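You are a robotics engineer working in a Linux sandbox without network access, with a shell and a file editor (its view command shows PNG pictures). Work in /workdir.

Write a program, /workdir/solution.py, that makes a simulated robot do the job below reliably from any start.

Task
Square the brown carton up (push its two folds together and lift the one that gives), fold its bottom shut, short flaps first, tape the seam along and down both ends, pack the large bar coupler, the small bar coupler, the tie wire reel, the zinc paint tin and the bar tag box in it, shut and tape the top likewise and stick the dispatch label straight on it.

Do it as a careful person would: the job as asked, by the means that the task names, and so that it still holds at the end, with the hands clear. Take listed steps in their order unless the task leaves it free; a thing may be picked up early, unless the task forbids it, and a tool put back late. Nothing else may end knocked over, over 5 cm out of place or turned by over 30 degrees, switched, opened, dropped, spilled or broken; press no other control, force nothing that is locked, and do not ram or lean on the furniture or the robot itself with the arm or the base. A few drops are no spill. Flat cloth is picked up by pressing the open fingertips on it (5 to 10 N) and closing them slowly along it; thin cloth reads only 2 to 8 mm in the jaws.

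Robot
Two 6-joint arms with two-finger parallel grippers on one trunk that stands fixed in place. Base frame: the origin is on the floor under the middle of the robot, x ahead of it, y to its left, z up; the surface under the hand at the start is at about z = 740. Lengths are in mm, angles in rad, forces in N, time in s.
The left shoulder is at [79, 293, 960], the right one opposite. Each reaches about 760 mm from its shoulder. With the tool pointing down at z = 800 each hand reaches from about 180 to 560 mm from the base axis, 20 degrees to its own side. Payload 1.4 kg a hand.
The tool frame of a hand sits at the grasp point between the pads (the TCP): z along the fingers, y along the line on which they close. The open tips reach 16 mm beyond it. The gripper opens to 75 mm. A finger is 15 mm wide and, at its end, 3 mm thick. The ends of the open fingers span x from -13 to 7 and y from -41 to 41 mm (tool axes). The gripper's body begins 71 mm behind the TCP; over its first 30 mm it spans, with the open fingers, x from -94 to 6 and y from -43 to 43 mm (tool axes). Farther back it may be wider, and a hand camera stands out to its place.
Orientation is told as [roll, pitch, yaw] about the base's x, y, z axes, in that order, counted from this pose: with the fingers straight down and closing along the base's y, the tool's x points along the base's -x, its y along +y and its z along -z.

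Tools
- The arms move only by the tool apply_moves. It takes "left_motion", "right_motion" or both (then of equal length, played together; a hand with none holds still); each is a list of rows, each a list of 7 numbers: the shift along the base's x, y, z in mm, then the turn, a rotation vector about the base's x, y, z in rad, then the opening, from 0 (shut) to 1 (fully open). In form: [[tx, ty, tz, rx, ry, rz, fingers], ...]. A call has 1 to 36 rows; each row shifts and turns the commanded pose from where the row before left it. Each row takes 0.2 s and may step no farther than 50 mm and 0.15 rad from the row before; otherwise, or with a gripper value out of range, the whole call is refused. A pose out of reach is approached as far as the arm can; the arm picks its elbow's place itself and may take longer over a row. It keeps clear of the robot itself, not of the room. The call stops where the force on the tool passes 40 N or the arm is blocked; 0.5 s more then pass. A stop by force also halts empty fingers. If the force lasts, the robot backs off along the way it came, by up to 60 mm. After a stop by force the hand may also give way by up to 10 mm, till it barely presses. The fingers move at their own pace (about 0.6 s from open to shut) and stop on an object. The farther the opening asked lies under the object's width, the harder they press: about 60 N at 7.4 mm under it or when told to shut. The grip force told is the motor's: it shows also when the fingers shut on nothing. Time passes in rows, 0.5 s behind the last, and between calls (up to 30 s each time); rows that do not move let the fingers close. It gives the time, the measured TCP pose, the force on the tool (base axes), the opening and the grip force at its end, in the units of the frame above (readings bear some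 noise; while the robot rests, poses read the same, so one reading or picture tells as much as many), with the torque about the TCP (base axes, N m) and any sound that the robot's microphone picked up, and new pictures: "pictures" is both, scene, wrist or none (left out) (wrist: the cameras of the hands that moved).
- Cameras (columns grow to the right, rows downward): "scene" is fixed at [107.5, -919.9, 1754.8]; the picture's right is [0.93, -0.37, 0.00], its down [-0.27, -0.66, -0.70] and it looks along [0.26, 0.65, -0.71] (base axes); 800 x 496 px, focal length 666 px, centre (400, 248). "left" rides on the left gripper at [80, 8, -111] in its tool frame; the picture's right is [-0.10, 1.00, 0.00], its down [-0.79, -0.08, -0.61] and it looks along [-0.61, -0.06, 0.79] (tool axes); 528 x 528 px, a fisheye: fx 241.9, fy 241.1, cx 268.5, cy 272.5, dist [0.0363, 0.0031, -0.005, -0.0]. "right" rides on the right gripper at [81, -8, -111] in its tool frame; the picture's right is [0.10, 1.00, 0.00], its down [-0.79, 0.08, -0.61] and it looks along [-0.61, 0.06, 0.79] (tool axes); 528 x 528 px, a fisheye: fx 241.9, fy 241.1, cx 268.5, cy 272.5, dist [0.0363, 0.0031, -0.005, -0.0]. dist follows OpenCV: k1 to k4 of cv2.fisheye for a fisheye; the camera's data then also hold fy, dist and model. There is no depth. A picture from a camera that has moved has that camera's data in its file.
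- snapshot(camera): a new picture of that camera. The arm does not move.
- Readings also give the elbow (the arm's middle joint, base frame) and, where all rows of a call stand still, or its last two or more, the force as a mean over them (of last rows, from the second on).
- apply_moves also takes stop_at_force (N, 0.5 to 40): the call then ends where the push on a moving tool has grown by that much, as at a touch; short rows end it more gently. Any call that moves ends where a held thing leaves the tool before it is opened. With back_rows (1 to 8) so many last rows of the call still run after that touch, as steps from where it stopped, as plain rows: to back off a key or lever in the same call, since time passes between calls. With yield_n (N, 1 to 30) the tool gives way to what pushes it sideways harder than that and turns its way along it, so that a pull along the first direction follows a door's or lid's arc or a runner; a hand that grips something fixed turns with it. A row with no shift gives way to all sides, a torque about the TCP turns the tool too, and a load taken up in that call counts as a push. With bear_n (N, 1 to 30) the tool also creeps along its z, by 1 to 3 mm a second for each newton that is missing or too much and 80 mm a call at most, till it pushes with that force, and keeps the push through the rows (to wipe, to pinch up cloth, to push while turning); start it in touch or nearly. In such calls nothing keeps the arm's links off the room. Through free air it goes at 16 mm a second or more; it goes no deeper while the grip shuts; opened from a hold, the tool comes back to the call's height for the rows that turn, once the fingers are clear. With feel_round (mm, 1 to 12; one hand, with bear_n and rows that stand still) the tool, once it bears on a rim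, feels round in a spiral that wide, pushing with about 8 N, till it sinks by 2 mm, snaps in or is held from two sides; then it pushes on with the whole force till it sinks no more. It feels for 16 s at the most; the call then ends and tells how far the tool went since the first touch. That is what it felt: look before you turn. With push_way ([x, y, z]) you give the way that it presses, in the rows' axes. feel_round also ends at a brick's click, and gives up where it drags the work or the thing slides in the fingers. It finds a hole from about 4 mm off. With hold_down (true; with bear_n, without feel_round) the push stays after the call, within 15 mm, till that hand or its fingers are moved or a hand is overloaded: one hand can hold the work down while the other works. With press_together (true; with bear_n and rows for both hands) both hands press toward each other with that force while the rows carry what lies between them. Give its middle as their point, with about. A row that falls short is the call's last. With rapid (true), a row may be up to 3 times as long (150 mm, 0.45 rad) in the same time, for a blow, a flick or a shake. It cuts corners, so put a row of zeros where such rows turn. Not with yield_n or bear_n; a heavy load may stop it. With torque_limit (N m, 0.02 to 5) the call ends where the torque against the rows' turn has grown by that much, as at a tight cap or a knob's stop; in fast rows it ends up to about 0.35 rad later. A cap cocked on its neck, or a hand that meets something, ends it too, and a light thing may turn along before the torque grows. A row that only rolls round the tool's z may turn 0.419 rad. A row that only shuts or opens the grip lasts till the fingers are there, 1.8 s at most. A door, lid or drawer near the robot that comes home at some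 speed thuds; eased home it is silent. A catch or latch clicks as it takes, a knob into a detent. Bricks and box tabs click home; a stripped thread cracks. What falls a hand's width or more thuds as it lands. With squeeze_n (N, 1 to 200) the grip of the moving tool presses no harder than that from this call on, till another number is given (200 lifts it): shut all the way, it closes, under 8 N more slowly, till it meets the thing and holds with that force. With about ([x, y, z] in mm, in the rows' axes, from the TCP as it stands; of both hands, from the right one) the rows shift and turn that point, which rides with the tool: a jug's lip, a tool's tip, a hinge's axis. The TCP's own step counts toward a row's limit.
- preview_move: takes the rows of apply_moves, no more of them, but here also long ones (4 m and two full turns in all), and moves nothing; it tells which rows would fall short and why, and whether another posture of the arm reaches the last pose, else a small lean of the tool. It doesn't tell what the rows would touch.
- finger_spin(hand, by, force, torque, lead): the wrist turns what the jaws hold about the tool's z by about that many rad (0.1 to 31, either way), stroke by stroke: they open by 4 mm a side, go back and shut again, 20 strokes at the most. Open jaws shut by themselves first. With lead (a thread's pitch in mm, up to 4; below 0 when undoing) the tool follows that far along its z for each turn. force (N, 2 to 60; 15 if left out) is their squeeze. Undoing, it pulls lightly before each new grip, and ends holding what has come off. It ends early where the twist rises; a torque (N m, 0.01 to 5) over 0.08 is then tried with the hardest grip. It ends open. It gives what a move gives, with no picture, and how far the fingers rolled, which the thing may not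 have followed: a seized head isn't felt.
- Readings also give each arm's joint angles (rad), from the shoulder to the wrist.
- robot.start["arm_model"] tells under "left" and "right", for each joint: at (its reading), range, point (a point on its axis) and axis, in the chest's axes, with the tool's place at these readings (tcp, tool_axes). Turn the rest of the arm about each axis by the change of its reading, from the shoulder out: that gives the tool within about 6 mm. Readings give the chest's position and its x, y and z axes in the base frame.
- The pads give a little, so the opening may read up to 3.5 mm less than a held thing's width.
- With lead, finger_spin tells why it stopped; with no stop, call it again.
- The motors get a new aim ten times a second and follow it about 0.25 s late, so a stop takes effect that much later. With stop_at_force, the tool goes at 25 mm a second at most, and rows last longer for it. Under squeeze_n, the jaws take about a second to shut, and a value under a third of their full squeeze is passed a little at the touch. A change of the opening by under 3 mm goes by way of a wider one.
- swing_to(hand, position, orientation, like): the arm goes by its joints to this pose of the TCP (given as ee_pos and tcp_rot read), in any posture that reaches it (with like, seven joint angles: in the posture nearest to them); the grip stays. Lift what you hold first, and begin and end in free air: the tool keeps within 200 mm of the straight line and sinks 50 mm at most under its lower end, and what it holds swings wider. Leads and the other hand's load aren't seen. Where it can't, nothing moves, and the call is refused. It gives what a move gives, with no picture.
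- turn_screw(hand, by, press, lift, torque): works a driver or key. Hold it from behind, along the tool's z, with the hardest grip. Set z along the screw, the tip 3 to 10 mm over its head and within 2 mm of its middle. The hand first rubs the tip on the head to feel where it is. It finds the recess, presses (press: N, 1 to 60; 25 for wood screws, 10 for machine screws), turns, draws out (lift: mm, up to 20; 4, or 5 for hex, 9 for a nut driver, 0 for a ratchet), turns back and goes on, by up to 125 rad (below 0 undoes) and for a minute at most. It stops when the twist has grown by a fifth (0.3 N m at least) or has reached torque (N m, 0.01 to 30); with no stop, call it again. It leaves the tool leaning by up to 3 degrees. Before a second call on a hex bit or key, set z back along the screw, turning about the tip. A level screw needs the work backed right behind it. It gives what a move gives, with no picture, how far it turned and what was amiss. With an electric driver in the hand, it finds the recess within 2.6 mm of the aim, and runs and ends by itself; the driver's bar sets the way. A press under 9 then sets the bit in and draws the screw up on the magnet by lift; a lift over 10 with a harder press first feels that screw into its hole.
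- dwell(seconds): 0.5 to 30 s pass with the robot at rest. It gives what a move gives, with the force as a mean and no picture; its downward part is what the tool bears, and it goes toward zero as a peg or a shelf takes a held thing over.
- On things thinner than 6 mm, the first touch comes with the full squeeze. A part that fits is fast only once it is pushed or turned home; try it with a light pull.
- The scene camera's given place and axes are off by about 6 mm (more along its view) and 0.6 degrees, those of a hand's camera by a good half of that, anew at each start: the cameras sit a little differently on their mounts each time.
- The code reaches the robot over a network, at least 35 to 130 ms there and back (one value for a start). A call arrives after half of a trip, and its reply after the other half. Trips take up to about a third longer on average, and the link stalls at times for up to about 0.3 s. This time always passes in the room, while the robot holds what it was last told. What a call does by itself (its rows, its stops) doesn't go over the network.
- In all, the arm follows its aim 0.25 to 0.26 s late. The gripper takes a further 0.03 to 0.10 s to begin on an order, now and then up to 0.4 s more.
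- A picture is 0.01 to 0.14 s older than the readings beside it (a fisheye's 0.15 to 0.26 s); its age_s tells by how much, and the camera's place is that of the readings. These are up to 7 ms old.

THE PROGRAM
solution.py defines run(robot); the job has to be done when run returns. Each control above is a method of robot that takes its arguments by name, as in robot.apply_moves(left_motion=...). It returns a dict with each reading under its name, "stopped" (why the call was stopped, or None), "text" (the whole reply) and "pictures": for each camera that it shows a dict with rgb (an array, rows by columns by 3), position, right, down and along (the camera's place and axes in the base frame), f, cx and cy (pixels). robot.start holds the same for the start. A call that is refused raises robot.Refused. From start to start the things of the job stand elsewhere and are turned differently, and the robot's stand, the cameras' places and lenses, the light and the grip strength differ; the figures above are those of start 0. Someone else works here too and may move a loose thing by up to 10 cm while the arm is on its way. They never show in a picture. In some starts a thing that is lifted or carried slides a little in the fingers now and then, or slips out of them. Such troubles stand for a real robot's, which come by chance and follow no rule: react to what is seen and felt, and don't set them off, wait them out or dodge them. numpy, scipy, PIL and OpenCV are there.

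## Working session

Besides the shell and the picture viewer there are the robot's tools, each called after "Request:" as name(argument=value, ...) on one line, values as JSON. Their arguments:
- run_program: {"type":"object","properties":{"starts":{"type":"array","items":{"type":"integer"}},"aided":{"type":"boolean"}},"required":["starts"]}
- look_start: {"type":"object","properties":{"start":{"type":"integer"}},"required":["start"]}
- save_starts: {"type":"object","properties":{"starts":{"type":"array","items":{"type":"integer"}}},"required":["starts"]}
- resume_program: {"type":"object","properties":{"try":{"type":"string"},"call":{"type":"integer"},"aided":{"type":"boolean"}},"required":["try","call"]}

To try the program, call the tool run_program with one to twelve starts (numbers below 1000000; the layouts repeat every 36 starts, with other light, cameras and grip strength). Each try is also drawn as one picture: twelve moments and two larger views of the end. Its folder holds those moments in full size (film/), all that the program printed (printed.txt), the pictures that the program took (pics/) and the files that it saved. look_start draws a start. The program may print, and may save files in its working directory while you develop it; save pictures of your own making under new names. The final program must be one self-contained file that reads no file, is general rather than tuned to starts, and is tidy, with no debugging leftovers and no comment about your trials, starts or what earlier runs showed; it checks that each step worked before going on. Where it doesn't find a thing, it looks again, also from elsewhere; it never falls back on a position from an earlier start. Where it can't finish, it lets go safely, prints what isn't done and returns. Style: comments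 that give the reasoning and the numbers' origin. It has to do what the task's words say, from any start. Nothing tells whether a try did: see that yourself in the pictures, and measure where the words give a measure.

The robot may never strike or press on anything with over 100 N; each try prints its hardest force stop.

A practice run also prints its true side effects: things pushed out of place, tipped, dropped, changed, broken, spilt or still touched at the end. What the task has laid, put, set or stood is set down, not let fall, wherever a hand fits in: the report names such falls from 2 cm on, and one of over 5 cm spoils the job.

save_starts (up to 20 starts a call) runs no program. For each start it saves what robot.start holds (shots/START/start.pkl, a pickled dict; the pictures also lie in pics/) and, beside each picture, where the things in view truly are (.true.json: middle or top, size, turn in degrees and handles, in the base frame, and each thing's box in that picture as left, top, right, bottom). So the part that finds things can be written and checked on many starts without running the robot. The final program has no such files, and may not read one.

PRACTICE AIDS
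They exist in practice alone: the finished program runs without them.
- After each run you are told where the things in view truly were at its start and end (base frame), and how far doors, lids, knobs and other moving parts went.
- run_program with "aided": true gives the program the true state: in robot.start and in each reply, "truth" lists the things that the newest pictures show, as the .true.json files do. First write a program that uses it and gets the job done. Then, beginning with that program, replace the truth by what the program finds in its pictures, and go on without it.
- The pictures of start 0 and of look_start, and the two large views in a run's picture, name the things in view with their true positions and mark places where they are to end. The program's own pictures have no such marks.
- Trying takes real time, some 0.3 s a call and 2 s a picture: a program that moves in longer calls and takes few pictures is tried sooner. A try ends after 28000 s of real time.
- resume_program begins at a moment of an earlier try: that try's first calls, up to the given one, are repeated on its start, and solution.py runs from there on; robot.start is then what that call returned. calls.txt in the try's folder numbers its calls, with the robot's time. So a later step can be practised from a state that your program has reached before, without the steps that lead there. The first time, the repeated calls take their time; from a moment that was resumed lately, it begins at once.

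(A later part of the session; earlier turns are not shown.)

```bash
cd /workdir; cat src/30_things.py
```

```text
# ---------------------------------------------------------------------------------------------
# The things on the bench
# ---------------------------------------------------------------------------------------------

@dataclass(frozen=True)
class Prism:
    """A convex outline (anticlockwise, in the frame's x and y) drawn out to +-`half` along z."""
    name: str
    frame: Frame
    outline: np.ndarray
    half: float

    @property
    def extent(self):
        return np.r_[np.abs(self.outline).max(0), self.half]

    @property
    def round(self):
        return len(self.outline) > 8

    def distance(self, points):
        """From the points to the box, or for a round outline the cylinder, that holds it."""
        local = self.frame.local(points)
        if self.round:
            beyond = np.stack([norm(local[..., :2]), np.abs(local[..., 2])], -1) - self.extent[1:]
        else:
            beyond = np.abs(local) - self.extent
        return norm(np.maximum(beyond, 0)) + np.minimum(beyond.max(-1), 0)

    def hull(self):
        """Points all over its sides."""
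        ring = np.vstack(np.linspace(self.outline, np.roll(self.outline, 1, 0),
                                     24 // len(self.outline), endpoint=False))
        return self.frame.world(np.vstack([np.c_[ring, np.full(len(ring), z)]
                                           for z in np.linspace(-self.half, self.half, 4)]))

    def balls(self):
        """Balls (x, y, z, radius) that nearly fill it."""
        radius = max(self.extent.min(), 8)
        reach = np.maximum(self.extent - radius, 0)
        spots = np.array(list(itertools.product(*(
            np.linspace(-r, r, 1 + math.ceil(1.5 * r / radius)) for r in reach))))
        if self.round:
            spots[:, :2] *= np.minimum(reach[0] / (norm(spots[:, :2]) + 1e-9), 1)[:, None]
        return np.c_[self.frame.world(spots), np.full(len(spots), radius + 2)]


def block(name, frame, size):
    corners = np.array([(1, 1), (-1, 1), (-1, -1), (1, -1)]) * vec(*size[:2]) / 2
    return Prism(name, frame, corners, size[2] / 2)


def rod(name, frame, diameter, length, sides=20):
    angles = np.arange(sides) * 2 * math.pi / sides
    return Prism(name, frame, diameter / 2 * np.c_[np.cos(angles), np.sin(angles)], length / 2)


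LARGE, SMALL, REEL, TIN, TAGS = ("large bar coupler", "small bar coupler", "tie wire reel",
                                 "zinc paint tin", "bar tag box")
GUN, LABEL, FEEDER = "tape gun", "dispatch label", "label feeder"
# Length, width and height. A thing's own x runs along its length.
SIZES = {LARGE: (60, 37, 32), SMALL: (50, 30, 26), REEL: (56, 56, 30), TIN: (52, 52, 40),
         TAGS: (75, 45, 30), FEEDER: (118, 120, 75), LABEL: (114, 76, 0.4)}
GOODS, ROUND = (LARGE, SMALL, REEL, TIN, TAGS), (REEL, TIN)
WEIGHTS = {LARGE: 3.2, SMALL: 1.5, REEL: 1.5, TIN: 1.2, TAGS: 0.6, GUN: 4.0}  # as the wrist tells
# The gun lies on its side. Its frame is in the middle of the handle, with x toward the nose.
GUN_HEIGHT = 58.0
ROLLER, ROLLER_RADIUS = vec(227.5, -32, 0), 12.0
TAPE_ROLL, GUN_CENTRE = vec(125, 26.5, 0), vec(112, 15, 0)
LABEL_LEAD = 26.0  # the label's middle lies so far before the feeder's; 24 mm of it stand free
# The robot's own beam and mast.
TRUNK = (block("trunk", Frame(vec(35, 0, 823), np.eye(3)), (250, 900, 60)),
         rod("trunk", Frame(vec(-59, 0, 1300), np.eye(3)), 70, 900))


@dataclass(frozen=True)
class Thing:
    name: str
    x: float
    y: float
    yaw: float
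    foot: float = BENCH

    @property
    def frame(self):
        height = GUN_HEIGHT if self.name == GUN else SIZES[self.name][2]
        return Frame(vec(self.x, self.y, self.foot + height / 2), rz(self.yaw))

    def changed(self, by):
        return replace(self, x=self.x + by[0], y=self.y + by[1], yaw=self.yaw + by[2])

    def taken(self, held):
        """The thing as a hand's load, lying at the frame `held` in it."""
        return Load(self.name, held, np.vstack([prism.balls() for prism in self.prisms(held)]),
                    WEIGHTS[self.name], held.world(GUN_CENTRE * (self.name == GUN)))

    def prisms(self, frame=None):
        name, frame = self.name, frame or self.frame
        if name == GUN:
            return [block(name, frame, (127, 20, 28)),
                    rod(name, frame.child(TAPE_ROLL), 106, 49),
                    rod(name, frame.child(ROLLER), 2 * ROLLER_RADIUS, 52)]
        length, width, height = SIZES[name]
        if name in (LARGE, SMALL):  # hexagonal bars lying on a flat
            return [rod(name, frame.child(ZERO, rz(90) @ rx(90)), width, length, 6)]
        if name in (REEL, TIN):
            return [rod(name, frame, width, height)]
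        label = block(name, frame.child((LABEL_LEAD, 0, height / 2)), SIZES[LABEL])
        return [block(name, frame, SIZES[name]), label][:1 + (name == FEEDER)]


LENGTH, WIDTH, CARD, FLAP = 240.0, 170.0, 3.5, 86.0  # inside sizes, card thickness, flap depth
LONG_RIM, SHORT_RIM = 50.5, 47.0  # from the walls' middle to the long and short flaps' creases
FLOOR = BENCH + 2 * CARD
SIDES = ("left", "right", "near", "far")
OPEN, SHUT = (0.0,) * 4, (90.0,) * 4


@dataclass(frozen=True)
class Carton:
    """The carton. Its frame is in the middle of the four walls: x to the far long wall, y to the
    left end and z out of the upper mouth. When it is `lying`, that mouth faces the robot and the
    far wall is on top. `corner` is 2 degrees when it is flat and 90 when it is square."""
    x: float
    y: float
    yaw: float
    lying: bool = True
    corner: float = 2.0
    upper: tuple = OPEN  # how far the flaps are folded in, in the order of SIDES
    lower: tuple = OPEN
    name = "carton"

    @property
    def frame(self):
        if self.lying:
            height = CARD + WIDTH / 2 * sin(self.corner)
        else:
            height = LONG_RIM + max(CARD / 2, FLAP * cos(min(self.lower[2:])))
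        return Frame(vec(self.x, self.y, BENCH + height), rz(self.yaw) @ ry(-90 * self.lying))

    @property
    def ground(self):
        """The level frame on the bench under the carton's middle."""
        return Frame(vec(self.x, self.y, BENCH), rz(self.yaw))

    def changed(self, by):
        """The carton with x, y, yaw, corner and the four upper flaps changed by so much."""
        return replace(self, x=self.x + by[0], y=self.y + by[1], yaw=self.yaw + by[2],
                       corner=max(self.corner + by[3], 1), upper=tuple(self.upper + by[4:]))

    def folded(self, **angles):
        return replace(self, upper=tuple(map(angles.get, SIDES, self.upper)))

    def wall(self, side):
        """The frame in the middle of a wall: x out of the carton, y along the wall, z as ours."""
        across = vec(sin(self.corner), -cos(self.corner), 0)
        middle, heading = {"left": (vec(0, LENGTH / 2, 0), self.corner),
                           "right": (vec(0, -LENGTH / 2, 0), self.corner + 180),
                           "near": (-WIDTH / 2 * across, 180), "far": (WIDTH / 2 * across, 0)}[side]
        return self.frame.child(middle, rz(heading)).child((CARD / 2, 0, 0))

    def flap(self, side, angle, end=1):
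        """The frame in the middle of a flap's crease: x out of its outer face, z to its edge."""
        rim = SHORT_RIM if side in SIDES[:2] else LONG_RIM
        return self.wall(side).child((0, 0, end * rim), rx(90 - 90 * end) @ ry(-angle))

    def prisms(self):
        parts = []
        for i, side in enumerate(SIDES):
            span, rim = (WIDTH, SHORT_RIM) if i < 2 else (LENGTH, LONG_RIM)
            parts.append(block(f"carton {side} wall", self.wall(side), (CARD, span, 2 * rim)))
            for end, word, angles in ((1, "upper", self.upper), (-1, "lower", self.lower)):
                middle = self.flap(side, angles[i], end).child((0, 0, FLAP / 2))
                parts.append(block(f"carton {word} {side} flap", middle, (CARD, span - 6, FLAP)))
        return parts
```

```bash
cd /workdir; cat src/40_motion.py
```

```text
# ---------------------------------------------------------------------------------------------
# Moving
# ---------------------------------------------------------------------------------------------

ROW_TIME, ROWS_PER_CALL = 0.2, 36
ROW_SHIFT, ROW_TURN = 45.0, 0.135  # nine tenths of what apply_moves allows in one row
FAR = 80.0  # clearances beyond this are all alike
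ROBOT_BERTH = 15.0  # the robot refuses poses that come near itself, so keep further from it
PARKED = {name: Aim(vec(390, 290 * side, 1240), pointing(-15 * side, 25))  # out of all ways
          for name, side in (("left", 1), ("right", -1))}


class Halted(Setback):
    """The robot ended a call early."""


def between(first, second):
    """The least distance between two sets of balls, for each posture."""
    a, b = first[..., :3] - vec(400, 0, 900), second[..., :3] - vec(400, 0, 900)
    squares = ((a ** 2).sum(-1)[..., None] + (b ** 2).sum(-1)[..., None, :]
               - 2 * a @ np.swapaxes(b, -1, -2))
    return (np.sqrt(np.maximum(squares, 0)) - first[..., 3:] - second[..., None, :, 3]).min((1, 2))


class Rig:
    """The robot and what is known of the things around it."""

    def __init__(self, robot):
        self.robot = robot
        self.arms = self.left, self.right = Arm("left"), Arm("right")
        self.things = {}  # by name; a thing that is in a hand is that arm's load instead
        self.fixtures = []  # other shapes to keep clear of
        self.bench = None  # a prism whose outline is the bench top's
        self.random = np.random.default_rng(0)
        self.attempt = 0  # how often the present step has failed
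        self.maybe = ()  # how else the carton may lie, should the present move go wrong
        self.gun_home = None  # where the gun was found
        self.scene_faults = np.zeros(6)  # shift and tilt of the scene camera, in its own axes
        self.casts = {}  # each camera's colour cast
        self.take(robot.start)
        for arm in self.arms:
            self.reset(arm, arm.gap)

    @property
    def carton(self):
        return self.things[Carton.name]

    @property
    def packed(self):
        return [self.things[name] for name in GOODS
                if name in self.things and self.things[name].foot == FLOOR]

    def note(self, thing):
        if thing.name == Carton.name:  # what is packed goes along
            for good in self.packed:
                x, y, _ = thing.ground.world(self.carton.ground.local(good.frame.origin))
                self.note(replace(good, x=x, y=y, yaw=good.yaw + thing.yaw - self.carton.yaw))
        self.things[thing.name] = thing
        return thing

    def other(self, arm):
        return self.right if arm is self.left else self.left

    def take(self, reply):
        """Take over the readings of a reply."""
        for arm in self.arms:
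            axes = Rotation.from_euler("xyz", reply[arm.name + "_tcp_rot"]).as_matrix() @ DOWNWARD
            arm.read = arm.inverse(vec(*reply[arm.name + "_ee_pos"])[None], axes[None])[0][0]
            arm.gap = float(reply[arm.name + "_finger_gap"])

    def reset(self, arm, gap):
        """The robot's command for this arm is where the arm stands."""
        arm.sent = arm.read
        arm.effort = arm.lead = arm.trim = np.zeros(6)
        arm.aim = Aim(arm.tool(*TIP), arm.tool.axes, min(gap, FULL_GAP))

    # -- clearance ------------------------------------------------------------------------------

    def obstacles(self, ignore=()):
        shapes = [prism for thing in self.things.values() for prism in thing.prisms()]
        return [shape for shape in shapes + self.fixtures if not shape.name.startswith(ignore)]

    def gauge(self, arm, ignore=(), touch=(), beside=True):
        """A function of joint angles and gaps that tells how much room the arm has there.

        Shapes whose names begin as in `ignore` do not count, those in `touch` (and the "bench")
        do not count for the pads. `beside` lists the other arm's aims; True takes it where it is
        and False leaves it out."""
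        shapes = [(shape, 0) for shape in self.obstacles(ignore)]
        shapes += [(shape, ROBOT_BERTH) for shape in TRUNK]
        bounds = [shape.frame.world(BOX_CORNERS * shape.extent) for shape, _ in shapes]
        other = self.other(arm)
        if beside:
            aims = [other.aim] if beside is True else beside
            others = np.vstack(np.concatenate(other.balls(other.solve(aims)[0], other.gap), 1))
            others = others[others[:, 3] > 7]

        def room(q, gaps):
            hand, links = arm.balls(q, np.maximum(gaps, arm.gap) if arm.load else gaps)
            balls = np.concatenate([hand, links[:, 3:]], 1)
            pads = np.arange(balls.shape[1]) < PAD_BALLS
            pads[len(FINGERS) + len(HAND_BODY):hand.shape[1]] = True  # the load touches, too
            free = balls[..., 2] - balls[..., 3] - BENCH
            if "bench" in touch:
                free[:, pads] = FAR
            low, high = balls[..., :3] - balls[..., 3:] - FAR, balls[..., :3] + balls[..., 3:] + FAR
            for (shape, berth), corners in zip(shapes, bounds):
                near = ((high > corners.min(0)) & (low < corners.max(0))).all(-1)
                if shape.name.startswith(touch):
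                    near[:, pads] = False
                if near.any():
                    some = balls[near]
                    free[near] = np.minimum(free[near],
                                            shape.distance(some[:, :3]) - some[:, 3] - berth)
            stout = balls[0, :, 3] > 7
            own = between(hand[:, stout[:hand.shape[1]]], links[:, :10]) - ROBOT_BERTH
            free = np.where(own > 0, free.min(1), np.minimum(free.min(1), own))
            if beside:
                free = np.minimum(free, between(balls[:, stout], others) - ROBOT_BERTH)
            return free
        return room

    def rate(self, arm, ways, enough=20.0, beside=True, **rules):
        """For each way (a list of aims) the least room on it, up to `enough`. Nearness to the
        joints' ends counts alike: 0.1 rad is worth 10 mm."""
        aims = [aim for way in ways for aim in way]
        q, spare = arm.solve(aims)
        command = arm.commands(q, arm.efforts(q, aims))
        # Near full stretch a radian of the elbow is worth few millimetres.
        spare = np.minimum(spare + 0.05, np.minimum((command - JOINT_MIN) * vec(1, 1, 0.4, 1, 1, 1),
                                                    JOINT_MAX - command).min(1))
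        starts = np.cumsum([0] + [len(way) for way in ways[:-1]])
        scores = np.minimum(100 * spare - 1000 * np.maximum(0.03 - spare, 0), enough)
        reachable = np.minimum.reduceat(scores, starts) > 0
        check = np.flatnonzero(np.repeat(reachable, [len(way) for way in ways]))
        gaps, room = np.array([aim.gap for aim in aims]), self.gauge(arm, beside=beside, **rules)
        other = self.other(arm)
        others = [other.told_balls([other.aim] if beside is True else beside)] if beside else []
        for chunk in filter(len, np.array_split(check, len(check) // 300 + 1)):
            told = arm.told_balls([aims[i] for i in chunk])
            own = ([between(told, np.vstack(balls)) for balls in others]
                   + [(shape.distance(told[..., :3]) - told[..., 3]).min(1) for shape in TRUNK])
            scores[chunk] = np.min([scores[chunk], room(q[chunk], gaps[chunk]),
                                    np.min(own, 0) - ROBOT_BERTH], 0)
        return np.minimum.reduceat(scores, starts) - 100 * ~reachable

    def best(self, arm, make, choices, cost=None, least=0.0, **rules):
        """The choice for which make(*choice) is the roomiest way, less its cost (in mm)."""
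        choices = list(choices)
        scores = self.rate(arm, [make(*choice) for choice in choices], **rules)
        costs = np.array([cost(*choice) if cost else 0 for choice in choices])
        if scores.max() < least:
            raise Setback(f"the {arm.name} hand has no room ({scores.max():.0f} mm at best)")
        return choices[int(np.argmax(np.where(scores >= least, scores - costs, -np.inf)))]

    # -- playing rows ---------------------------------------------------------------------------

    def play(self, tracks, **options):
        """Send tracks {arm: (joint angles, efforts, gaps)} of equal length as rows."""
        commands = {}
        for arm, (q, effort, _) in tracks.items():
            command = arm.commands(q, effort) + arm.trim
            for row, step in zip(command, np.diff(q, axis=0, prepend=arm.solve([arm.aim])[0])):
                arm.lead = np.clip(arm.lead + 1.5 * step, -DRAG, DRAG)
                row += arm.lead
            commands[arm] = np.vstack([arm.sent, command])
        # Cut up any step that would be too long for one row.
        parts = 1
        for arm, command in commands.items():
            posture = Posture(arm.side, command)
            parts = np.maximum(parts, np.ceil(np.maximum(
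                norm(np.diff(posture.tcp, axis=0)) / (ROW_SHIFT + 2),
                norm(turn_between(posture.axes[:-1], posture.axes[1:])) / (ROW_TURN + 0.005))))
        times = np.r_[0, np.concatenate([i + np.arange(1, n + 1) / n for i, n in enumerate(parts)])]
        steps = np.ceil(times[1:]).astype(int) - 1
        rows = {}
        for arm, command in commands.items():
            fine = np.stack([np.interp(times, np.arange(len(command)), c) for c in command.T], 1)
            posture = Posture(arm.side, fine)
            rows[arm] = np.c_[np.diff(posture.tcp, axis=0),
                              turn_between(posture.axes[:-1], posture.axes[1:]),
                              np.clip(tracks[arm][2][steps] / FULL_GAP, 0, 1)]
        for chunk in np.array_split(np.arange(len(steps)), math.ceil(len(steps) / ROWS_PER_CALL)):
            self.send({arm: rows[arm][chunk] for arm in rows}, **options)
        for arm, command in commands.items():
            arm.sent, arm.effort = command[-1], tracks[arm][1][-1]

    def send(self, rows, **options):
        motions = {arm.name + "_motion": np.round(part, 6).tolist() for arm, part in rows.items()}
        try:
            reply = self.robot.apply_moves(**motions, **options)
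            trouble = reply["stopped"] or next(
                (f"{key}: {reply[key]}" for key in reply if "out of reach" in key), None)
            self.take(reply)
        except self.robot.Refused as refusal:
            trouble = f"refused: {refusal}"
        if trouble:  # this sets the commands of both hands back to where they are
            for arm in self.arms:
                holding = arm.load or (arm.aim.gap == 0 and arm.gap < 8)
                self.reset(arm, 0.0 if holding else arm.gap)
                arm.adrift = True
            raise Halted(trouble)

    def move(self, ways, speed=80.0, **options):
        """Lead the hands along straight lines through their aims, {arm: aims}, in step."""
        last = {arm: arm.aim for arm in ways}
        samples = {arm: [] for arm in ways}
        for i in range(max(map(len, ways.values()))):
            goals = {arm: way[min(i, len(way) - 1)] for arm, way in ways.items()}
            # A turn counts as the way of a point 120 mm out, a change of force as the 5 mm
            # per N by which the arm gives.
            length = max(max(norm(goal.point - last[arm].tool(*goal.at)),
                             120 * norm(turn_between(last[arm].axes, goal.axes)),
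                             5 * norm(goal.force - last[arm].force)) for arm, goal in goals.items())
            count = max(1, math.ceil(length / (speed * ROW_TIME)))
            for arm, goal in goals.items():
                samples[arm] += last[arm].toward(goal, np.arange(1, count + 1) / count)
            last = goals
        tracks = {}
        for arm, aims in samples.items():
            q, spare = arm.solve(aims)
            if spare.min() < -0.1:
                raise Setback(f"the {arm.name} hand cannot reach")
            tracks[arm] = q, arm.efforts(q, aims), np.array([aim.gap for aim in aims])
        self.play(tracks, **options)
        for arm in ways:
            arm.aim = last[arm]

    def grip(self, arm, gap, **options):
        """Work the fingers alone; such a row lasts until they are there."""
        self.send({arm: np.array([[0] * 6 + [gap / FULL_GAP]] * 2)}, **options)
        arm.aim = arm.aim.but(gap=gap)

    def grasp(self, arm, name, width, held):
        """Shut the fingers on a thing, which then lies at the frame `held` in the hand."""
        self.grip(arm, 0)
        print(f"  grasp {name} {arm.gap:.1f} of {width}")  # DEV
        if not -6 < arm.gap - width < 5:  # the pads give by up to 3.5 mm
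            raise Setback(f"the fingers have missed the {name}")
        arm.load = self.things.pop(name).taken(held)

    def release(self, arm, thing, gap):
        """Open the fingers on a load that has been set down as `thing`."""
        self.grip(arm, gap)
        arm.load, arm.aim = None, arm.aim.eased()
        self.note(thing)

    def settle(self, *arms, within=1.5):
        """In free air, add to the commands what friction has kept the joints from doing."""
        for _ in range(2):
            late = [arm for arm in arms if norm(arm.lag) > within]
            if not late:
                return
            for arm in late:
                missing = arm.solve([arm.aim])[0][0] - arm.true_joints()[0]
                arm.trim = np.clip(arm.trim + 0.8 * missing, -0.04, 0.04)
            self.move({arm: [arm.aim] for arm in late})

    # -- free travel ----------------------------------------------------------------------------

    def route(self, arm, goal, berth, **rules):
        """Corner postures of a free way to `goal`: two random trees, then cut short."""
        ends = arm.solve([arm.aim, goal])[0]
        gap, room = max(arm.aim.gap, goal.gap), self.gauge(arm, **rules)
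        tight = np.minimum(room(ends, gap), berth) - 1.5

        def free(a, b):
            """Near a tight end the way need only be as roomy as that end."""
            q = np.linspace(a, b, int(np.abs(b - a) @ vec(25, 25, 20, 12, 9, 5)) + 2)
            need = (tight + 30 * norm(q[:, None] - ends)).min(1)
            return (room(q, gap) >= np.minimum(need, berth)).all()

        if free(*ends):
            return ends
        trees = [[[ends[0]]], [[ends[1]]]]  # each tree is a list of ways from its root
        for turn in range(900):
            tree, facing = trees[turn % 2], trees[1 - turn % 2]
            slack = vec(0.5, 0.7, 0.7, 0.8, 0.6, 0.6) * min(0.2 + turn / 150, 1.2)  # short ways first
            target = self.random.uniform(
                *np.clip([ends.min(0) - slack, ends.max(0) + slack],
                         JOINT_MIN + arm.faults[:6] + 0.1, JOINT_MAX + arm.faults[:6] - 0.1))
            way = min(tree, key=lambda w: norm(w[-1] - target))
            new = way[-1] + unit(target - way[-1]) * min(norm(target - way[-1]),
                                                         self.random.uniform(0.1, 0.7))
            if not free(way[-1], new):
                continue
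            tree.append(way + [new])
            rest = min(facing, key=lambda w: norm(w[-1] - new))
            if free(new, rest[-1]):
                corners = (way + [new] + rest[::-1])[::1 - 2 * (turn % 2)]
                break
        else:
            raise Setback(f"the {arm.name} arm finds no free way")
        for _ in range(25):
            i, j = sorted(self.random.choice(len(corners) - 1, 2, replace=False))
            a, b = (corners[k] + self.random.random() * (corners[k + 1] - corners[k])
                    for k in (i, j))
            if free(a, b):
                corners = corners[:i + 1] + [a, b] + corners[j + 1:]
        return np.array(corners)

    def travel(self, goals, berth=25.0, pace=1.0, ignore=()):
        """Bring the hands to their goals, {arm: aim}, through free air: together if they then
        keep apart, else one after the other."""
        if len(goals) == 2:
            try:
                routes = {arm: self.route(arm, goal, berth, ignore=ignore, beside=False)
                          for arm, goal in goals.items()}
                tracks = self.paced(routes, pace)
                gaps = between(*(np.concatenate(arm.balls(tracks[arm], FULL_GAP), 1)
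                                 for arm in self.arms))
                if gaps.min() >= min(berth + ROBOT_BERTH, gaps[0] - 2, gaps[-1] - 2):
                    return self.follow(tracks, goals)
            except Setback:
                pass
            first = max(goals, key=lambda arm: self.rate(arm, [[goals[arm]]], enough=FAR)[0])
            for arm in (first, self.other(first)):
                self.travel({arm: goals[arm]}, berth, pace, ignore)
            return None
        routes = {arm: self.route(arm, goal, berth, ignore=ignore) for arm, goal in goals.items()}
        return self.follow(self.paced(routes, pace), goals)

    @staticmethod
    def paced(routes, pace):
        """The routes cut into equally many rows, with a gentle start and end."""
        fine, clocks = {}, {}
        for arm, corners in routes.items():
            fine[arm] = np.vstack([np.linspace(a, b, 12) for a, b in zip(corners, corners[1:])])
            posture = Posture(arm.side, fine[arm])
            clocks[arm] = np.r_[0, np.cumsum(1e-6 + np.maximum.reduce([
                norm(np.diff(posture.tcp, axis=0)) / ROW_SHIFT,
                norm(turn_between(posture.axes[:-1], posture.axes[1:])) / ROW_TURN,
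                np.abs(np.diff(fine[arm], axis=0)).max(1) / 0.2]))]
        count = math.ceil(max(clock[-1] for clock in clocks.values()) / pace)
        shares = np.r_[np.arange(count) + 0.6, count] / count
        return {arm: np.stack([np.interp(shares * clock[-1], clock, q) for q in fine[arm].T], 1)
                for arm, clock in clocks.items()}

    def follow(self, tracks, goals):
        for arm in tracks:
            arm.trim = np.zeros(6)
        self.play({arm: (q, arm.efforts(q, [goals[arm].eased()] * len(q)),
                         np.full(len(q), goals[arm].gap)) for arm, q in tracks.items()})
        for arm, goal in goals.items():
            arm.aim = goal.eased()
            if arm.adrift:
                self.anchor(arm)

    def anchor(self, arm):
        """Rows are relative, so after a stop tell the robot the command outright."""
        posture = Posture(arm.side, arm.sent[None])
        angles = Rotation.from_matrix(posture.axes[0] @ DOWNWARD).as_euler("xyz")
        try:
            self.take(self.robot.swing_to(hand=arm.name, position=posture.tcp[0].tolist(),
                                          orientation=angles.tolist(),
                                          like=np.insert(arm.sent, 2, 0).tolist()))
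            arm.adrift = False
        except self.robot.Refused:
            pass
```

```bash
cd /workdir; cat src/50_vision.py src/55_calibrate.py
```

```text
# ---------------------------------------------------------------------------------------------
# Seeing
# ---------------------------------------------------------------------------------------------

# Warmth and greenness (see tint) of each material, and how far they stray. A camera's colour
# cast shifts all tints alike; it is measured on the card and taken off.
TINTS = {"card": ((0.48, 0.06), (0.2, 0.1)), "bench": ((-0.085, 0.03), (0.075, 0.06)),
         "yellow": ((1.35, 0.52), (0.6, 0.3)), "brass": ((0.72, 0.25), (0.38, 0.15)),
         "blue": ((-0.7, -0.02), (0.5, 0.15)), "green": ((-0.25, 0.45), (0.3, 0.36)),
         "steel": ((0.06, 0.005), (0.135, 0.09)), "red": ((0.95, -0.38), (0.6, 0.28)),
         "tape": ((1.0, 0.13), (0.45, 0.15)), "grey": ((-0.07, 0.01), (0.24, 0.1)),
         "brown": ((0.68, 0.07), (0.48, 0.14))}  # card in any shade, bare or taped


def tint(rgb):
    """Warmth (red over blue), greenness and brightness as logarithms, so that exposure and
    shading change the last alone."""
    red, green, blue = np.moveaxis(np.log(rgb + 8.0), -1, 0)
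    return np.stack([red - blue, green - (red + blue) / 2, (red + green + blue) / 3], -1)


def likeness(colours, material):
    """From 0 to 1, how much the colours look like the material. Brightness is counted from the
    bench's, and matters for black and white alone."""
    if material == "black":
        return likeness(colours, "grey") * np.clip(-4 * colours[..., 2] - 1.6, 0, 1)
    if material == "white":
        return likeness(colours, "steel") * np.clip(5 * colours[..., 2], 0, 1)
    centre, spread = TINTS[material]
    return np.clip(2 - 2 * norm((colours[..., :2] - centre) / spread), 0, 1)


def ray_hits(prism, origin, directions):
    """How far along each ray the prism begins; infinite for those that miss it."""
    sides = unit(np.roll(prism.outline, -1, 0) - prism.outline)[:, ::-1] * vec(1, -1)
    normals = np.vstack([np.c_[sides, np.zeros(len(sides))], UP, -UP])
    reach = np.r_[(sides * prism.outline).sum(1), prism.half, prism.half]
    slope = directions @ prism.frame.axes @ normals.T + 1e-12
    crossing = (reach - normals @ prism.frame.local(origin)) / slope
    enter = np.where(slope < 0, crossing, 0).max(-1)
    return np.where(enter < np.where(slope > 0, crossing, np.inf).min(-1), enter, np.inf)


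def stretches(prism, eye, length, shown):
    """The middles and spans, in the prism's frame, of stretches of its edges. An edge counts if
    shown(one, other) holds for whether its two faces are turned to the eye."""
    ring = prism.outline
    step, to_eye = np.roll(ring, -1, 0) - ring, eye[:2] - ring
    facing = step[:, 1] * to_eye[:, 0] > step[:, 0] * to_eye[:, 1]
    top, foot = (np.c_[ring, np.full(len(ring), z)] for z in (prism.half, -prism.half))
    rim = np.r_[(np.not_equal if prism.round else shown)(facing, np.roll(facing, 1)),
                shown(facing, eye[2] > prism.half), shown(facing, eye[2] < -prism.half)]
    starts = np.vstack([foot, top, foot])[rim]
    edges = np.vstack([top, np.roll(top, -1, 0), np.roll(foot, -1, 0)])[rim] - starts
    counts = np.round(norm(edges) / length).astype(int)
    spans = np.repeat(edges / np.maximum(counts, 1)[:, None], counts, 0)
    steps = np.concatenate([np.arange(n) + 0.5 for n in [0, *counts]])
    return np.repeat(starts, counts, 0) + steps[:, None] * spans, spans


class View:
    """A picture, and how the arms stood when it was taken."""

    def __init__(self, rig, camera, picture):
        self.camera, self.lens = camera, picture
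        self.rgb = np.ascontiguousarray(picture["rgb"])
        self.given = Frame(vec(*picture["position"]), Rotation.from_matrix(
            np.column_stack([picture[axis] for axis in ("right", "down", "along")])).as_matrix())
        self.stance = {arm.name: (arm.read[None], arm.effort[None], arm.gap) for arm in rig.arms}
        colours = tint(cv2.resize(self.rgb, None, fx=0.25, fy=0.25, interpolation=cv2.INTER_AREA))
        card = colours[(likeness(colours, "card") > 0.2) & (colours[..., 2] > 4.3)]
        if len(card) > rig.casts.get(camera, (200,))[0]:  # the more card in view, the surer
            rig.casts[camera] = len(card), np.median(card[:, :2], 0) - TINTS["card"][0]
        self.cast = vec(*rig.casts.get(camera, (0, (0, 0)))[1], 0)
        bench = colours[(likeness(colours - self.cast, "bench") > 0.9) & (colours[..., 2] > 4.3)]
        self.cast[2] = np.median(bench[:, 2]) if len(bench) > 200 else 4.9
        self.frame = self.robot_balls = None
        self.place(rig)

    def place(self, rig):
        """Work out where the camera and the arms truly were, by the present calibration."""
        self.frame = self.given.child(rig.scene_faults[:3], rotation(rig.scene_faults[3:]))
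        balls = []
        for arm in rig.arms:
            read, effort, gap = self.stance[arm.name]
            balls += [group[0] for group in arm.balls(arm.true_joints(read, effort), gap)]
            if arm.name == self.camera:
                self.frame = hand_cameras(arm, [self], arm.faults)[0]
        balls = np.vstack(balls)
        self.robot_balls = balls[norm(balls[:, :3] - self.frame.origin) > 60]

    def project(self, points):
        local, lens = self.frame.local(points), self.lens
        if lens.get("model") == "fisheye":
            off = norm(local[..., :2]) + 1e-9
            angle = np.minimum(np.arctan2(off, local[..., 2]), 1.6)
            scale = angle * np.polyval([*lens["dist"][::-1], 1], angle ** 2) / off
        else:
            scale = 1 / np.maximum(local[..., 2], 1)
        return (local[..., :2] * scale[..., None] * vec(lens["f"], lens.get("fy", lens["f"]))
                + vec(lens["cx"], lens["cy"]))

    def colours(self, pixels):
        pixels = pixels.astype(np.float32)
        rgb = cv2.remap(self.rgb, pixels[..., 0], pixels[..., 1], cv2.INTER_LINEAR,
                        borderMode=cv2.BORDER_REPLICATE)
        return tint(rgb.astype(np.float32)) - self.cast.astype(np.float32)

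    def covers(self, pixels):
        inside = ((pixels > 3) & (pixels < np.array(self.rgb.shape[1::-1]) - 4)).all(-1)
        if self.lens.get("model") == "fisheye":  # it is black outside a circle
            inside &= norm(pixels - vec(self.lens["cx"], self.lens["cy"])) < 262
        return inside

    def sees(self, points, others=()):
        """Which points lie in the picture and behind neither the robot nor the `others`."""
        rays = points - self.frame.origin
        depth, rays = norm(rays), unit(rays)
        seen = self.covers(self.project(points))
        centres = self.robot_balls[:, :3] - self.frame.origin
        along = rays @ centres.T
        seen &= ~((norm(centres) ** 2 - along ** 2 < (1.1 * self.robot_balls[:, 3] + 3) ** 2)
                  & (along > 0) & (along < depth[..., None])).any(-1)
        for prism in (*others, *TRUNK):
            seen &= ray_hits(prism, self.frame.origin, rays) > depth
        return seen

    def outline(self, prisms, others, spacing):
        """Points on the outline that the prisms together show: the prism of each, its place on
        that prism, its pixel and the outward direction in the picture."""
        owners, spots, points, outward = [], [], [], []
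        for index, prism in enumerate(prisms):
            eye = prism.frame.local(self.frame.origin)
            local, edges = stretches(prism, eye, spacing, np.not_equal)
            normal = unit(np.cross(edges, local - eye))
            normal *= np.sign((normal * local).sum(1))[:, None]
            owners.append(np.full(len(local), index))
            spots.append(local)
            points.append(prism.frame.world(local))
            outward.append(normal @ prism.frame.axes.T)
        owners, spots, points, outward = map(np.concatenate, (owners, spots, points, outward))
        keep = self.sees(points, others)
        pixel_size = norm(points - self.frame.origin)[:, None] / self.lens["f"]
        for prism, pixels in itertools.product(prisms, (0.7, 3.0)):
            keep[keep] = np.isinf(ray_hits(
                prism, self.frame.origin,
                (points + pixels * pixel_size * outward - self.frame.origin)[keep]))
        pixels = self.project(points[keep])
        return (owners[keep], spots[keep], pixels,
                unit(self.project((points + outward)[keep]) - pixels))


def card_edges(colours):
    """How much each profile (a row of colours, half a pixel apart) steps from card to other."""
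    warmth = np.clip(colours[..., 0], -0.15, 0.6)
    inside = np.roll(gaussian_filter1d(warmth, 2, axis=1), 5, 1) > 0.28
    return -gaussian_filter1d(warmth, 2, axis=1, order=1) * inside / 0.018


def paper_edges(colours):
    """The same from white to darker or warmer. The outermost step alone counts, not the print."""
    white = colours[..., 2] - np.abs(colours[..., 0])
    white = np.maximum.accumulate(white[:, ::-1], axis=1)[:, ::-1]
    return -gaussian_filter1d(white, 1.6, axis=1, order=1) / 0.025


def any_edges(colours):
    """The same for a step of any kind. Steps of tint count more, as shadows make none."""
    return norm(gaussian_filter1d(colours, 1.6, axis=1, order=1) * vec(2, 3, 1)) / 0.025


def robust_step(residuals, x, spread, scale):
    """One Gauss-Newton step with Cauchy weights and a prior of `spread` around zero.
    It returns the new x and the information that the residuals alone hold."""
    base = residuals(x)
    slopes = np.stack([(residuals(x + d) - base) / d.sum() for d in np.diag(spread * 1e-3)], -1)
    step, information = np.zeros(len(x)), np.zeros((len(x), len(x)))
    for _ in range(4):
        weights = 1 / (1 + ((base + slopes @ step) / scale) ** 2)
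        information = slopes.T @ (weights[:, None] * slopes)
        step = -np.linalg.solve(information + np.diag(spread ** -2.0),
                                slopes.T @ (weights * base) + x / spread ** 2)
    return x + step, information


@dataclass(frozen=True)
class Fit:
    x: np.ndarray
    information: np.ndarray
    support: float  # the share of the outline that lies on an edge in the pictures
    count: int  # of so many points in all


def fit(views, model, spread, reach, edges=card_edges, others=(), spacing=9.0):
    """Vary x so that the outline of the prisms model(x) lies on edges in the views. The edges are
    looked for within `reach` mm at first, then ever more narrowly."""
    spread = np.array(spread, float)
    x, information, hits = np.zeros(len(spread)), np.zeros((len(spread),) * 2), np.zeros(0)
    for width in np.geomspace(reach, 2.5, 3 + int(2 * math.log2(reach / 2.5))):
        prisms, matches, hits = model(x), [], []
        for view in views:
            owners, spots, pixels, normals = view.outline(prisms, others, spacing)
            if not len(owners):
                continue
            span = max(2.0, width * view.lens["f"] / norm(prisms[0].frame.local(view.frame.origin)))
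            offsets = np.arange(-math.ceil(span) - 4, math.ceil(span) + 4.1, 0.5)
            strength = edges(view.colours(pixels[:, None] + offsets[:, None] * normals[:, None]))
            peak = (strength > np.roll(strength, 1, 1)) & (strength >= np.roll(strength, -1, 1))
            merit = np.minimum(strength, 3) * peak * (1 - 0.5 * (offsets / span) ** 2)
            pick = (merit * (np.abs(offsets) <= span)).argmax(1)
            before, at, after = (strength[np.arange(len(pick)), pick + i] for i in (-1, 0, 1))
            found = (at > 1) & (pick > 0)
            offset = offsets[pick] + 0.25 * (after - before) / (2 * at - before - after + 1e-6)
            matches.append((view, owners[found], spots[found], normals[found] * 2 / span,
                            (pixels + offset[:, None] * normals)[found]))
            hits.append(found & (np.abs(offset) < span))
        hits = np.concatenate(hits + [[]])
        if hits.sum() < 6:
            break

        def residuals(trial):
            frames = [prism.frame for prism in model(trial)]
            origins, axes = np.array([f.origin for f in frames]), np.array([f.axes for f in frames])
            return np.concatenate([
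                ((v.project(origins[own] + (axes[own] @ on[..., None])[..., 0]) - edge) * n).sum(1)
                for v, own, on, n, edge in matches])
        x, information = robust_step(residuals, x, spread, 0.6)
    return Fit(x, information, hits.sum() / max(len(hits), 20), len(hits))


def snap(rig, view, good, others):
    """Shift and turn a good until its edges lie on sharp steps of colour in the view. These are
    averaged along stretches of the edges, so that even steel on the grey bench stands out of the
    grain. It returns how plain the steps are (1 at best) and the change of x, y and yaw."""
    prism, middle = good.prisms()[0], good.frame.origin
    centres, spans = stretches(prism, prism.frame.local(view.frame.origin), 14, np.logical_or)
    points = prism.frame.world(centres[:, None] + np.linspace(-0.4, 0.4, 5)[:, None] * spans[:, None])
    points = points[view.sees(points, others).all(1)]
    if len(points) < 0.55 * len(centres):
        return 0.0, ZERO
    across = unit(np.diff(view.project(points[:, ::4]), axis=1))[..., ::-1] * vec(1, -1)

    def merits(changes):
        turned = (points - middle) @ about(2, -np.radians(changes[:, None, 2]))
        pixels = view.project(middle + turned + changes[:, None, None] * vec(1, 1, 0))
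        # These weights answer to a step but not to the even slope of a shadow.
        steps = sum(weight * view.colours((pixels + offset * across).reshape(len(changes), -1, 2))
                    for offset, weight in ((-3.6, 0.5), (-1.2, -1.5), (1.2, 1.5), (3.6, -0.5)))
        steps = norm(steps.reshape(len(changes), -1, 5, 3).mean(2))
        return (1 - 1 / (1 + (steps / 0.06) ** 1.5)).mean(1)

    spread = vec(12, 12, 18 * (good.name not in ROUND))
    changes = rig.random.uniform(-spread, spread, (600 if good.name in ROUND else 2500, 3))
    for width in (0.1, 0.05, 0.02):
        best = changes[np.argsort(-merits(changes))[:10]]
        changes = np.vstack([best, rig.random.normal(best.repeat(20, 0), width * spread)])
    merit = merits(changes)
    return merit.max(), changes[merit.argmax()]


def hand_cameras(arm, views, faults):
    """Where a hand's camera truly was for these views, if the arm has these faults."""
    read, effort = (np.vstack([view.stance[arm.name][i] for view in views]) for i in (0, 1))
    told, skew = Posture(arm.side, read), rotation(faults[15:18])
    return [tool.child((view.given.origin - tcp) @ axes + faults[12:15],
                       skew @ axes.T @ view.given.axes)
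            for view, tcp, axes, tool in zip(views, told.tcp, told.axes,
                                             arm.tools(arm.true_joints(read, effort, faults), faults))]


def look(rig, *cameras):
    return [View(rig, camera, rig.robot.snapshot(camera=camera)["pictures"][camera])
            for camera in cameras]


def nearest(views, point, count):
    """The views that show the place best."""
    return sorted(views, key=lambda view: (not view.sees(point[None])[0],
                                           norm(view.frame.origin - point) / view.lens["f"]))[:count]


class Plan:
    """A grid over the bench, onto which views are laid as if seen from above."""

    def __init__(self, views, low, high, cell, others=()):
        self.views, self.cell, self.others = views, cell, others
        self.xy = np.stack(np.meshgrid(*(np.arange(a, b, cell) for a, b in zip(low, high)),
                                       indexing="ij"), -1)

    def evidence(self, height, *materials):
        """For each cell, the share of the views that show one of the materials at this height.
        Near and steep views count most."""
        points = np.dstack([self.xy, np.full(self.xy.shape[:2], height)])
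        coarse, total, weights = points[1::3, 1::3], 0, 1e-6
        for view in nearest(self.views, coarse.mean((0, 1)), 12):
            rays = view.frame.origin - coarse
            weight = view.sees(coarse, self.others) * np.clip(
                view.lens["f"] * rays[..., 2] / norm(rays) ** 2, 0, 0.6) ** 2
            weight = cv2.resize(weight, self.xy.shape[1::-1], interpolation=cv2.INTER_NEAREST)
            colours = cv2.blur(view.colours(view.project(points)), (2, 2), anchor=(0, 0))
            colours = cv2.blur(colours, (2, 2), anchor=(1, 1))
            total = total + weight * np.max([likeness(colours, m) for m in materials], 0)
            weights = weights + weight
        return total / weights

    def match(self, patches, yaws, allowed=True, foot=BENCH):
        """Where a pattern fits best. Each patch is a prism, placed about the origin, and the
        materials that are to show within it but not on a rim around it.
        It returns the score (1 at best), x, y and yaw."""
        layers = []
        for prism, *materials in patches:
            rim = min(30, 0.5 * prism.extent[:2].min())
            reach = (norm(prism.frame.origin[:2]) + norm(prism.extent[:2]) + rim) // self.cell + 1
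            offsets = np.stack(np.mgrid[-reach:reach + 1, -reach:reach + 1], -1) * self.cell
            height = prism.frame.origin[2]
            layers.append((prism, rim, np.dstack([offsets, np.full(offsets.shape[:2], height)]),
                           self.evidence(foot + height, *materials).astype(np.float32)))
        best = (-np.inf, 0, 0, 0)
        for yaw in yaws:
            scores = 0
            for prism, rim, offsets, evidence in layers:
                beyond = prism.distance(offsets @ rz(yaw))
                within = np.clip(0.5 - beyond / self.cell, 0, 1)
                around = (1 - within) * (beyond < rim)
                scores = scores + allowed / len(layers) * cv2.filter2D(
                    evidence, -1, within / within.sum() - around / around.sum(),
                    borderType=cv2.BORDER_CONSTANT)
            cell = np.unravel_index(scores.argmax(), scores.shape)
            best = max(best, (float(scores[cell]), *self.xy[cell], yaw))
        return best


def patch(height, length, width=None, at=(0, 0)):
    """A level rectangle, or without a width a disc, at this height above a thing's foot."""
    frame = Frame(vec(*at[:2], height), np.eye(3))
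    return block("", frame, (length, width, 99)) if width else rod("", frame, length, 99)
# ---------------------------------------------------------------------------------------------
# Calibrating on the flat carton
# ---------------------------------------------------------------------------------------------

SCENE_SPREAD = vec(6, 6, 10, 0.01, 0.01, 0.01)  # the task gives 6 mm and 0.6 degrees
VIEW_SCATTER = vec(0.7, 0.7, 0.7, 0.003, 0.003, 0.003)  # play in the joints, blur of the edges
WORKPLACE = ((0, -900), (950, 550))  # all that the arms can reach, and a little more


@dataclass(frozen=True)
class Sighting:
    """The carton's frame in the frame of one view's camera, and weights for its errors."""
    view: View
    frame: Frame
    weights: np.ndarray


def spot_flat_carton(views):
    """The flat carton, to a centimetre or so: a card-coloured rectangle of its size."""
    outline = patch(10, 2 * (LONG_RIM + FLAP), LENGTH + WIDTH)
    score, x, y, yaw = Plan(views, *WORKPLACE, 6).match([(outline, "card")], range(-90, 90, 3))
    return Carton(x, y, yaw) if score > 0.45 else None


def sight(rig, view, reach):
    """Fit the carton to one view in all six degrees of freedom."""
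    frame, prisms = rig.carton.frame, rig.carton.prisms()

    def moved(x):
        new = frame.child(x[:3], rotation(x[3:]))
        return [replace(prism, frame=new.child(frame.local(prism.frame.origin),
                                               frame.axes.T @ prism.frame.axes))
                for prism in prisms]
    result = fit([view], moved, [reach] * 3 + [reach / 600] * 3, reach)
    if result.support < 0.6 or result.count < 40:
        return None
    found = frame.child(result.x[:3], rotation(result.x[3:]))
    # Neighbouring points of an edge err alike, so six of them count as one.
    loose = np.diag([1e-4] * 3 + [1.0] * 3)
    scatter = np.linalg.inv(result.information + loose) * 1.5 + np.diag(VIEW_SCATTER ** 2)
    return Sighting(view, Frame(view.frame.local(found.origin), view.frame.axes.T @ found.axes),
                    np.linalg.cholesky(np.linalg.inv(scatter)).T)


def adjust(rig, sightings):
    """Find the faults of arms and cameras with which all sightings put the carton in one place.
    It returns the sightings that then fit within three times their expected scatter."""
    if not sightings:
        return []
    carton, n = rig.carton, len(FAULT_SPREAD)
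    groups = [[s for s in sightings if s.view.camera == camera]
              for camera in ("left", "right", "scene")]

    def placed(x):
        return replace(carton, x=carton.x + x[-3], y=carton.y + x[-2], yaw=carton.yaw + x[-1])

    def residuals(x):
        cameras = []
        for i, arm in enumerate(rig.arms):
            if groups[i]:
                cameras += hand_cameras(arm, [s.view for s in groups[i]],
                                        USUAL_FAULTS + x[i * n:i * n + n])
        cameras += [s.view.given.child(x[-9:-6], rotation(x[-6:-3])) for s in groups[2]]
        frame, ordered = placed(x).frame, sum(groups, [])
        found = [camera.child(s.frame.origin, s.frame.axes) for camera, s in zip(cameras, ordered)]
        errors = np.c_[frame.local(np.array([f.origin for f in found])),
                       turn_between(frame.axes, np.array([f.axes for f in found])) @ frame.axes]
        return np.concatenate([s.weights @ error for s, error in zip(ordered, errors)])

    x = np.r_[rig.left.faults - USUAL_FAULTS, rig.right.faults - USUAL_FAULTS,
              rig.scene_faults, ZERO]
    for scale in (8, 2.5):
        x, _ = robust_step(residuals, x, np.r_[FAULT_SPREAD, FAULT_SPREAD, SCENE_SPREAD,
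                                               50, 50, 10], scale)
    rig.left.faults, rig.right.faults = USUAL_FAULTS + x[:n], USUAL_FAULTS + x[n:2 * n]
    rig.scene_faults = x[-9:-3]
    misfit = np.sqrt((residuals(x).reshape(-1, 6) ** 2).mean(1))
    rig.note(placed(x))
    return list(itertools.compress(sum(groups, []), misfit < 3))


def vantages(rig, arm, target, berth, aside=0):
    """Random aims, with their joint angles, from which the hand's camera sees the target. Given
    `aside`, they lie so far to the arm's own side of it, which keeps the two arms apart."""
    draw, aims = rig.random.uniform, []
    for _ in range(1500):
        axes = pointing(-arm.side * draw(-50, 100), draw(15, 90), draw(-150, 150))
        near = target + vec(draw(-100, 100), arm.side * draw(aside - 110, 170), draw(0, 100))
        aim = Aim(near - draw(110, 300) * axes[:, 2], axes, arm.aim.gap if arm.load else 0)
        # The fingers hide what lies far to their side of the camera's view.
        sight_line = unit(aim.tool.local(target) - HAND_BODY[-1, :3])
        if (abs(sight_line[1]) < 0.5 and -0.3 < sight_line[0] < 0.15
                and (not aside or arm.side * (aim.point - target)[1] > aside)):
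            aims.append(aim)
    q, spare = arm.solve(aims)
    good = np.flatnonzero(spare > 0.2)
    good = good[rig.gauge(arm, beside=not aside)(q[good], 0) > berth] if len(good) else good
    if not len(good):
        raise Setback(f"the {arm.name} camera cannot get a view")
    return [aims[i] for i in good], q[good]


def tour(rig, arm, count, berth):
    """Views of the carton with joint angles as unlike as can be: only then can the offsets of the
    six joints be told apart."""
    aims, q = vantages(rig, arm, rig.carton.frame.origin, berth, aside=110)
    here, weights = arm.true_joints()[0], vec(2, 2, 1.5, 1, 1.2, 0.5)
    chosen, ordered = [], []
    for _ in range(count):
        chosen.append(norm((q[:, None] - np.vstack([here, *q[chosen]])) * weights).min(1).argmax())
    while chosen:  # always on to the nearest one
        chosen.sort(key=lambda i: -np.abs(q[i] - here).max())
        here = q[chosen[-1]]
        ordered.append(aims[chosen.pop()])
    return ordered


def calibrate(rig, views):
    """Calibrate on the flat carton. It adds to `views` those that it takes."""
    # Until the things are found, keep above the tallest of them everywhere, and away from the
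    # instruction board, which stands a hand's width behind the carton.
    rig.fixtures = [block("things", Frame(BENCH * UP, np.eye(3)), (3e3, 3e3, 2 * SIZES[FEEDER][2]))]
    rig.things = {}
    carton = spot_flat_carton(views)
    if carton is None:
        rig.travel({arm: vantages(rig, arm, vec(400, 0, BENCH), 80, 110)[0][0] for arm in rig.arms})
        raise Setback("no flat carton is to be seen")
    rig.fixtures.append(block("board", rig.note(carton).ground.child((370, 0, 150)), (240, 520, 320)))
    sightings = []
    for count, berth, reach in ((4, 50, 45), (6, 20, 20)):  # the second round can go nearer
        new = []
        for aims in zip(*[tour(rig, arm, count, berth) for arm in rig.arms]):
            rig.travel(dict(zip(rig.arms, aims)), berth)
            new += look(rig, "left", "right")
        new += look(rig, "scene")
        views += new
        sightings += filter(None, (sight(rig, view, reach) for view in new))
        good = [sighting.view for sighting in adjust(rig, sightings)]
        for arm in rig.arms:  # this fails, too, if someone has moved the carton meanwhile
            fits = [view in good for view in new if view.camera == arm.name]
            if np.mean(fits) < 0.6 or not any(view in good for view in new[-3:-1]):
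                raise Setback("the views of the carton do not agree")
    for view in views:
        view.place(rig)
```

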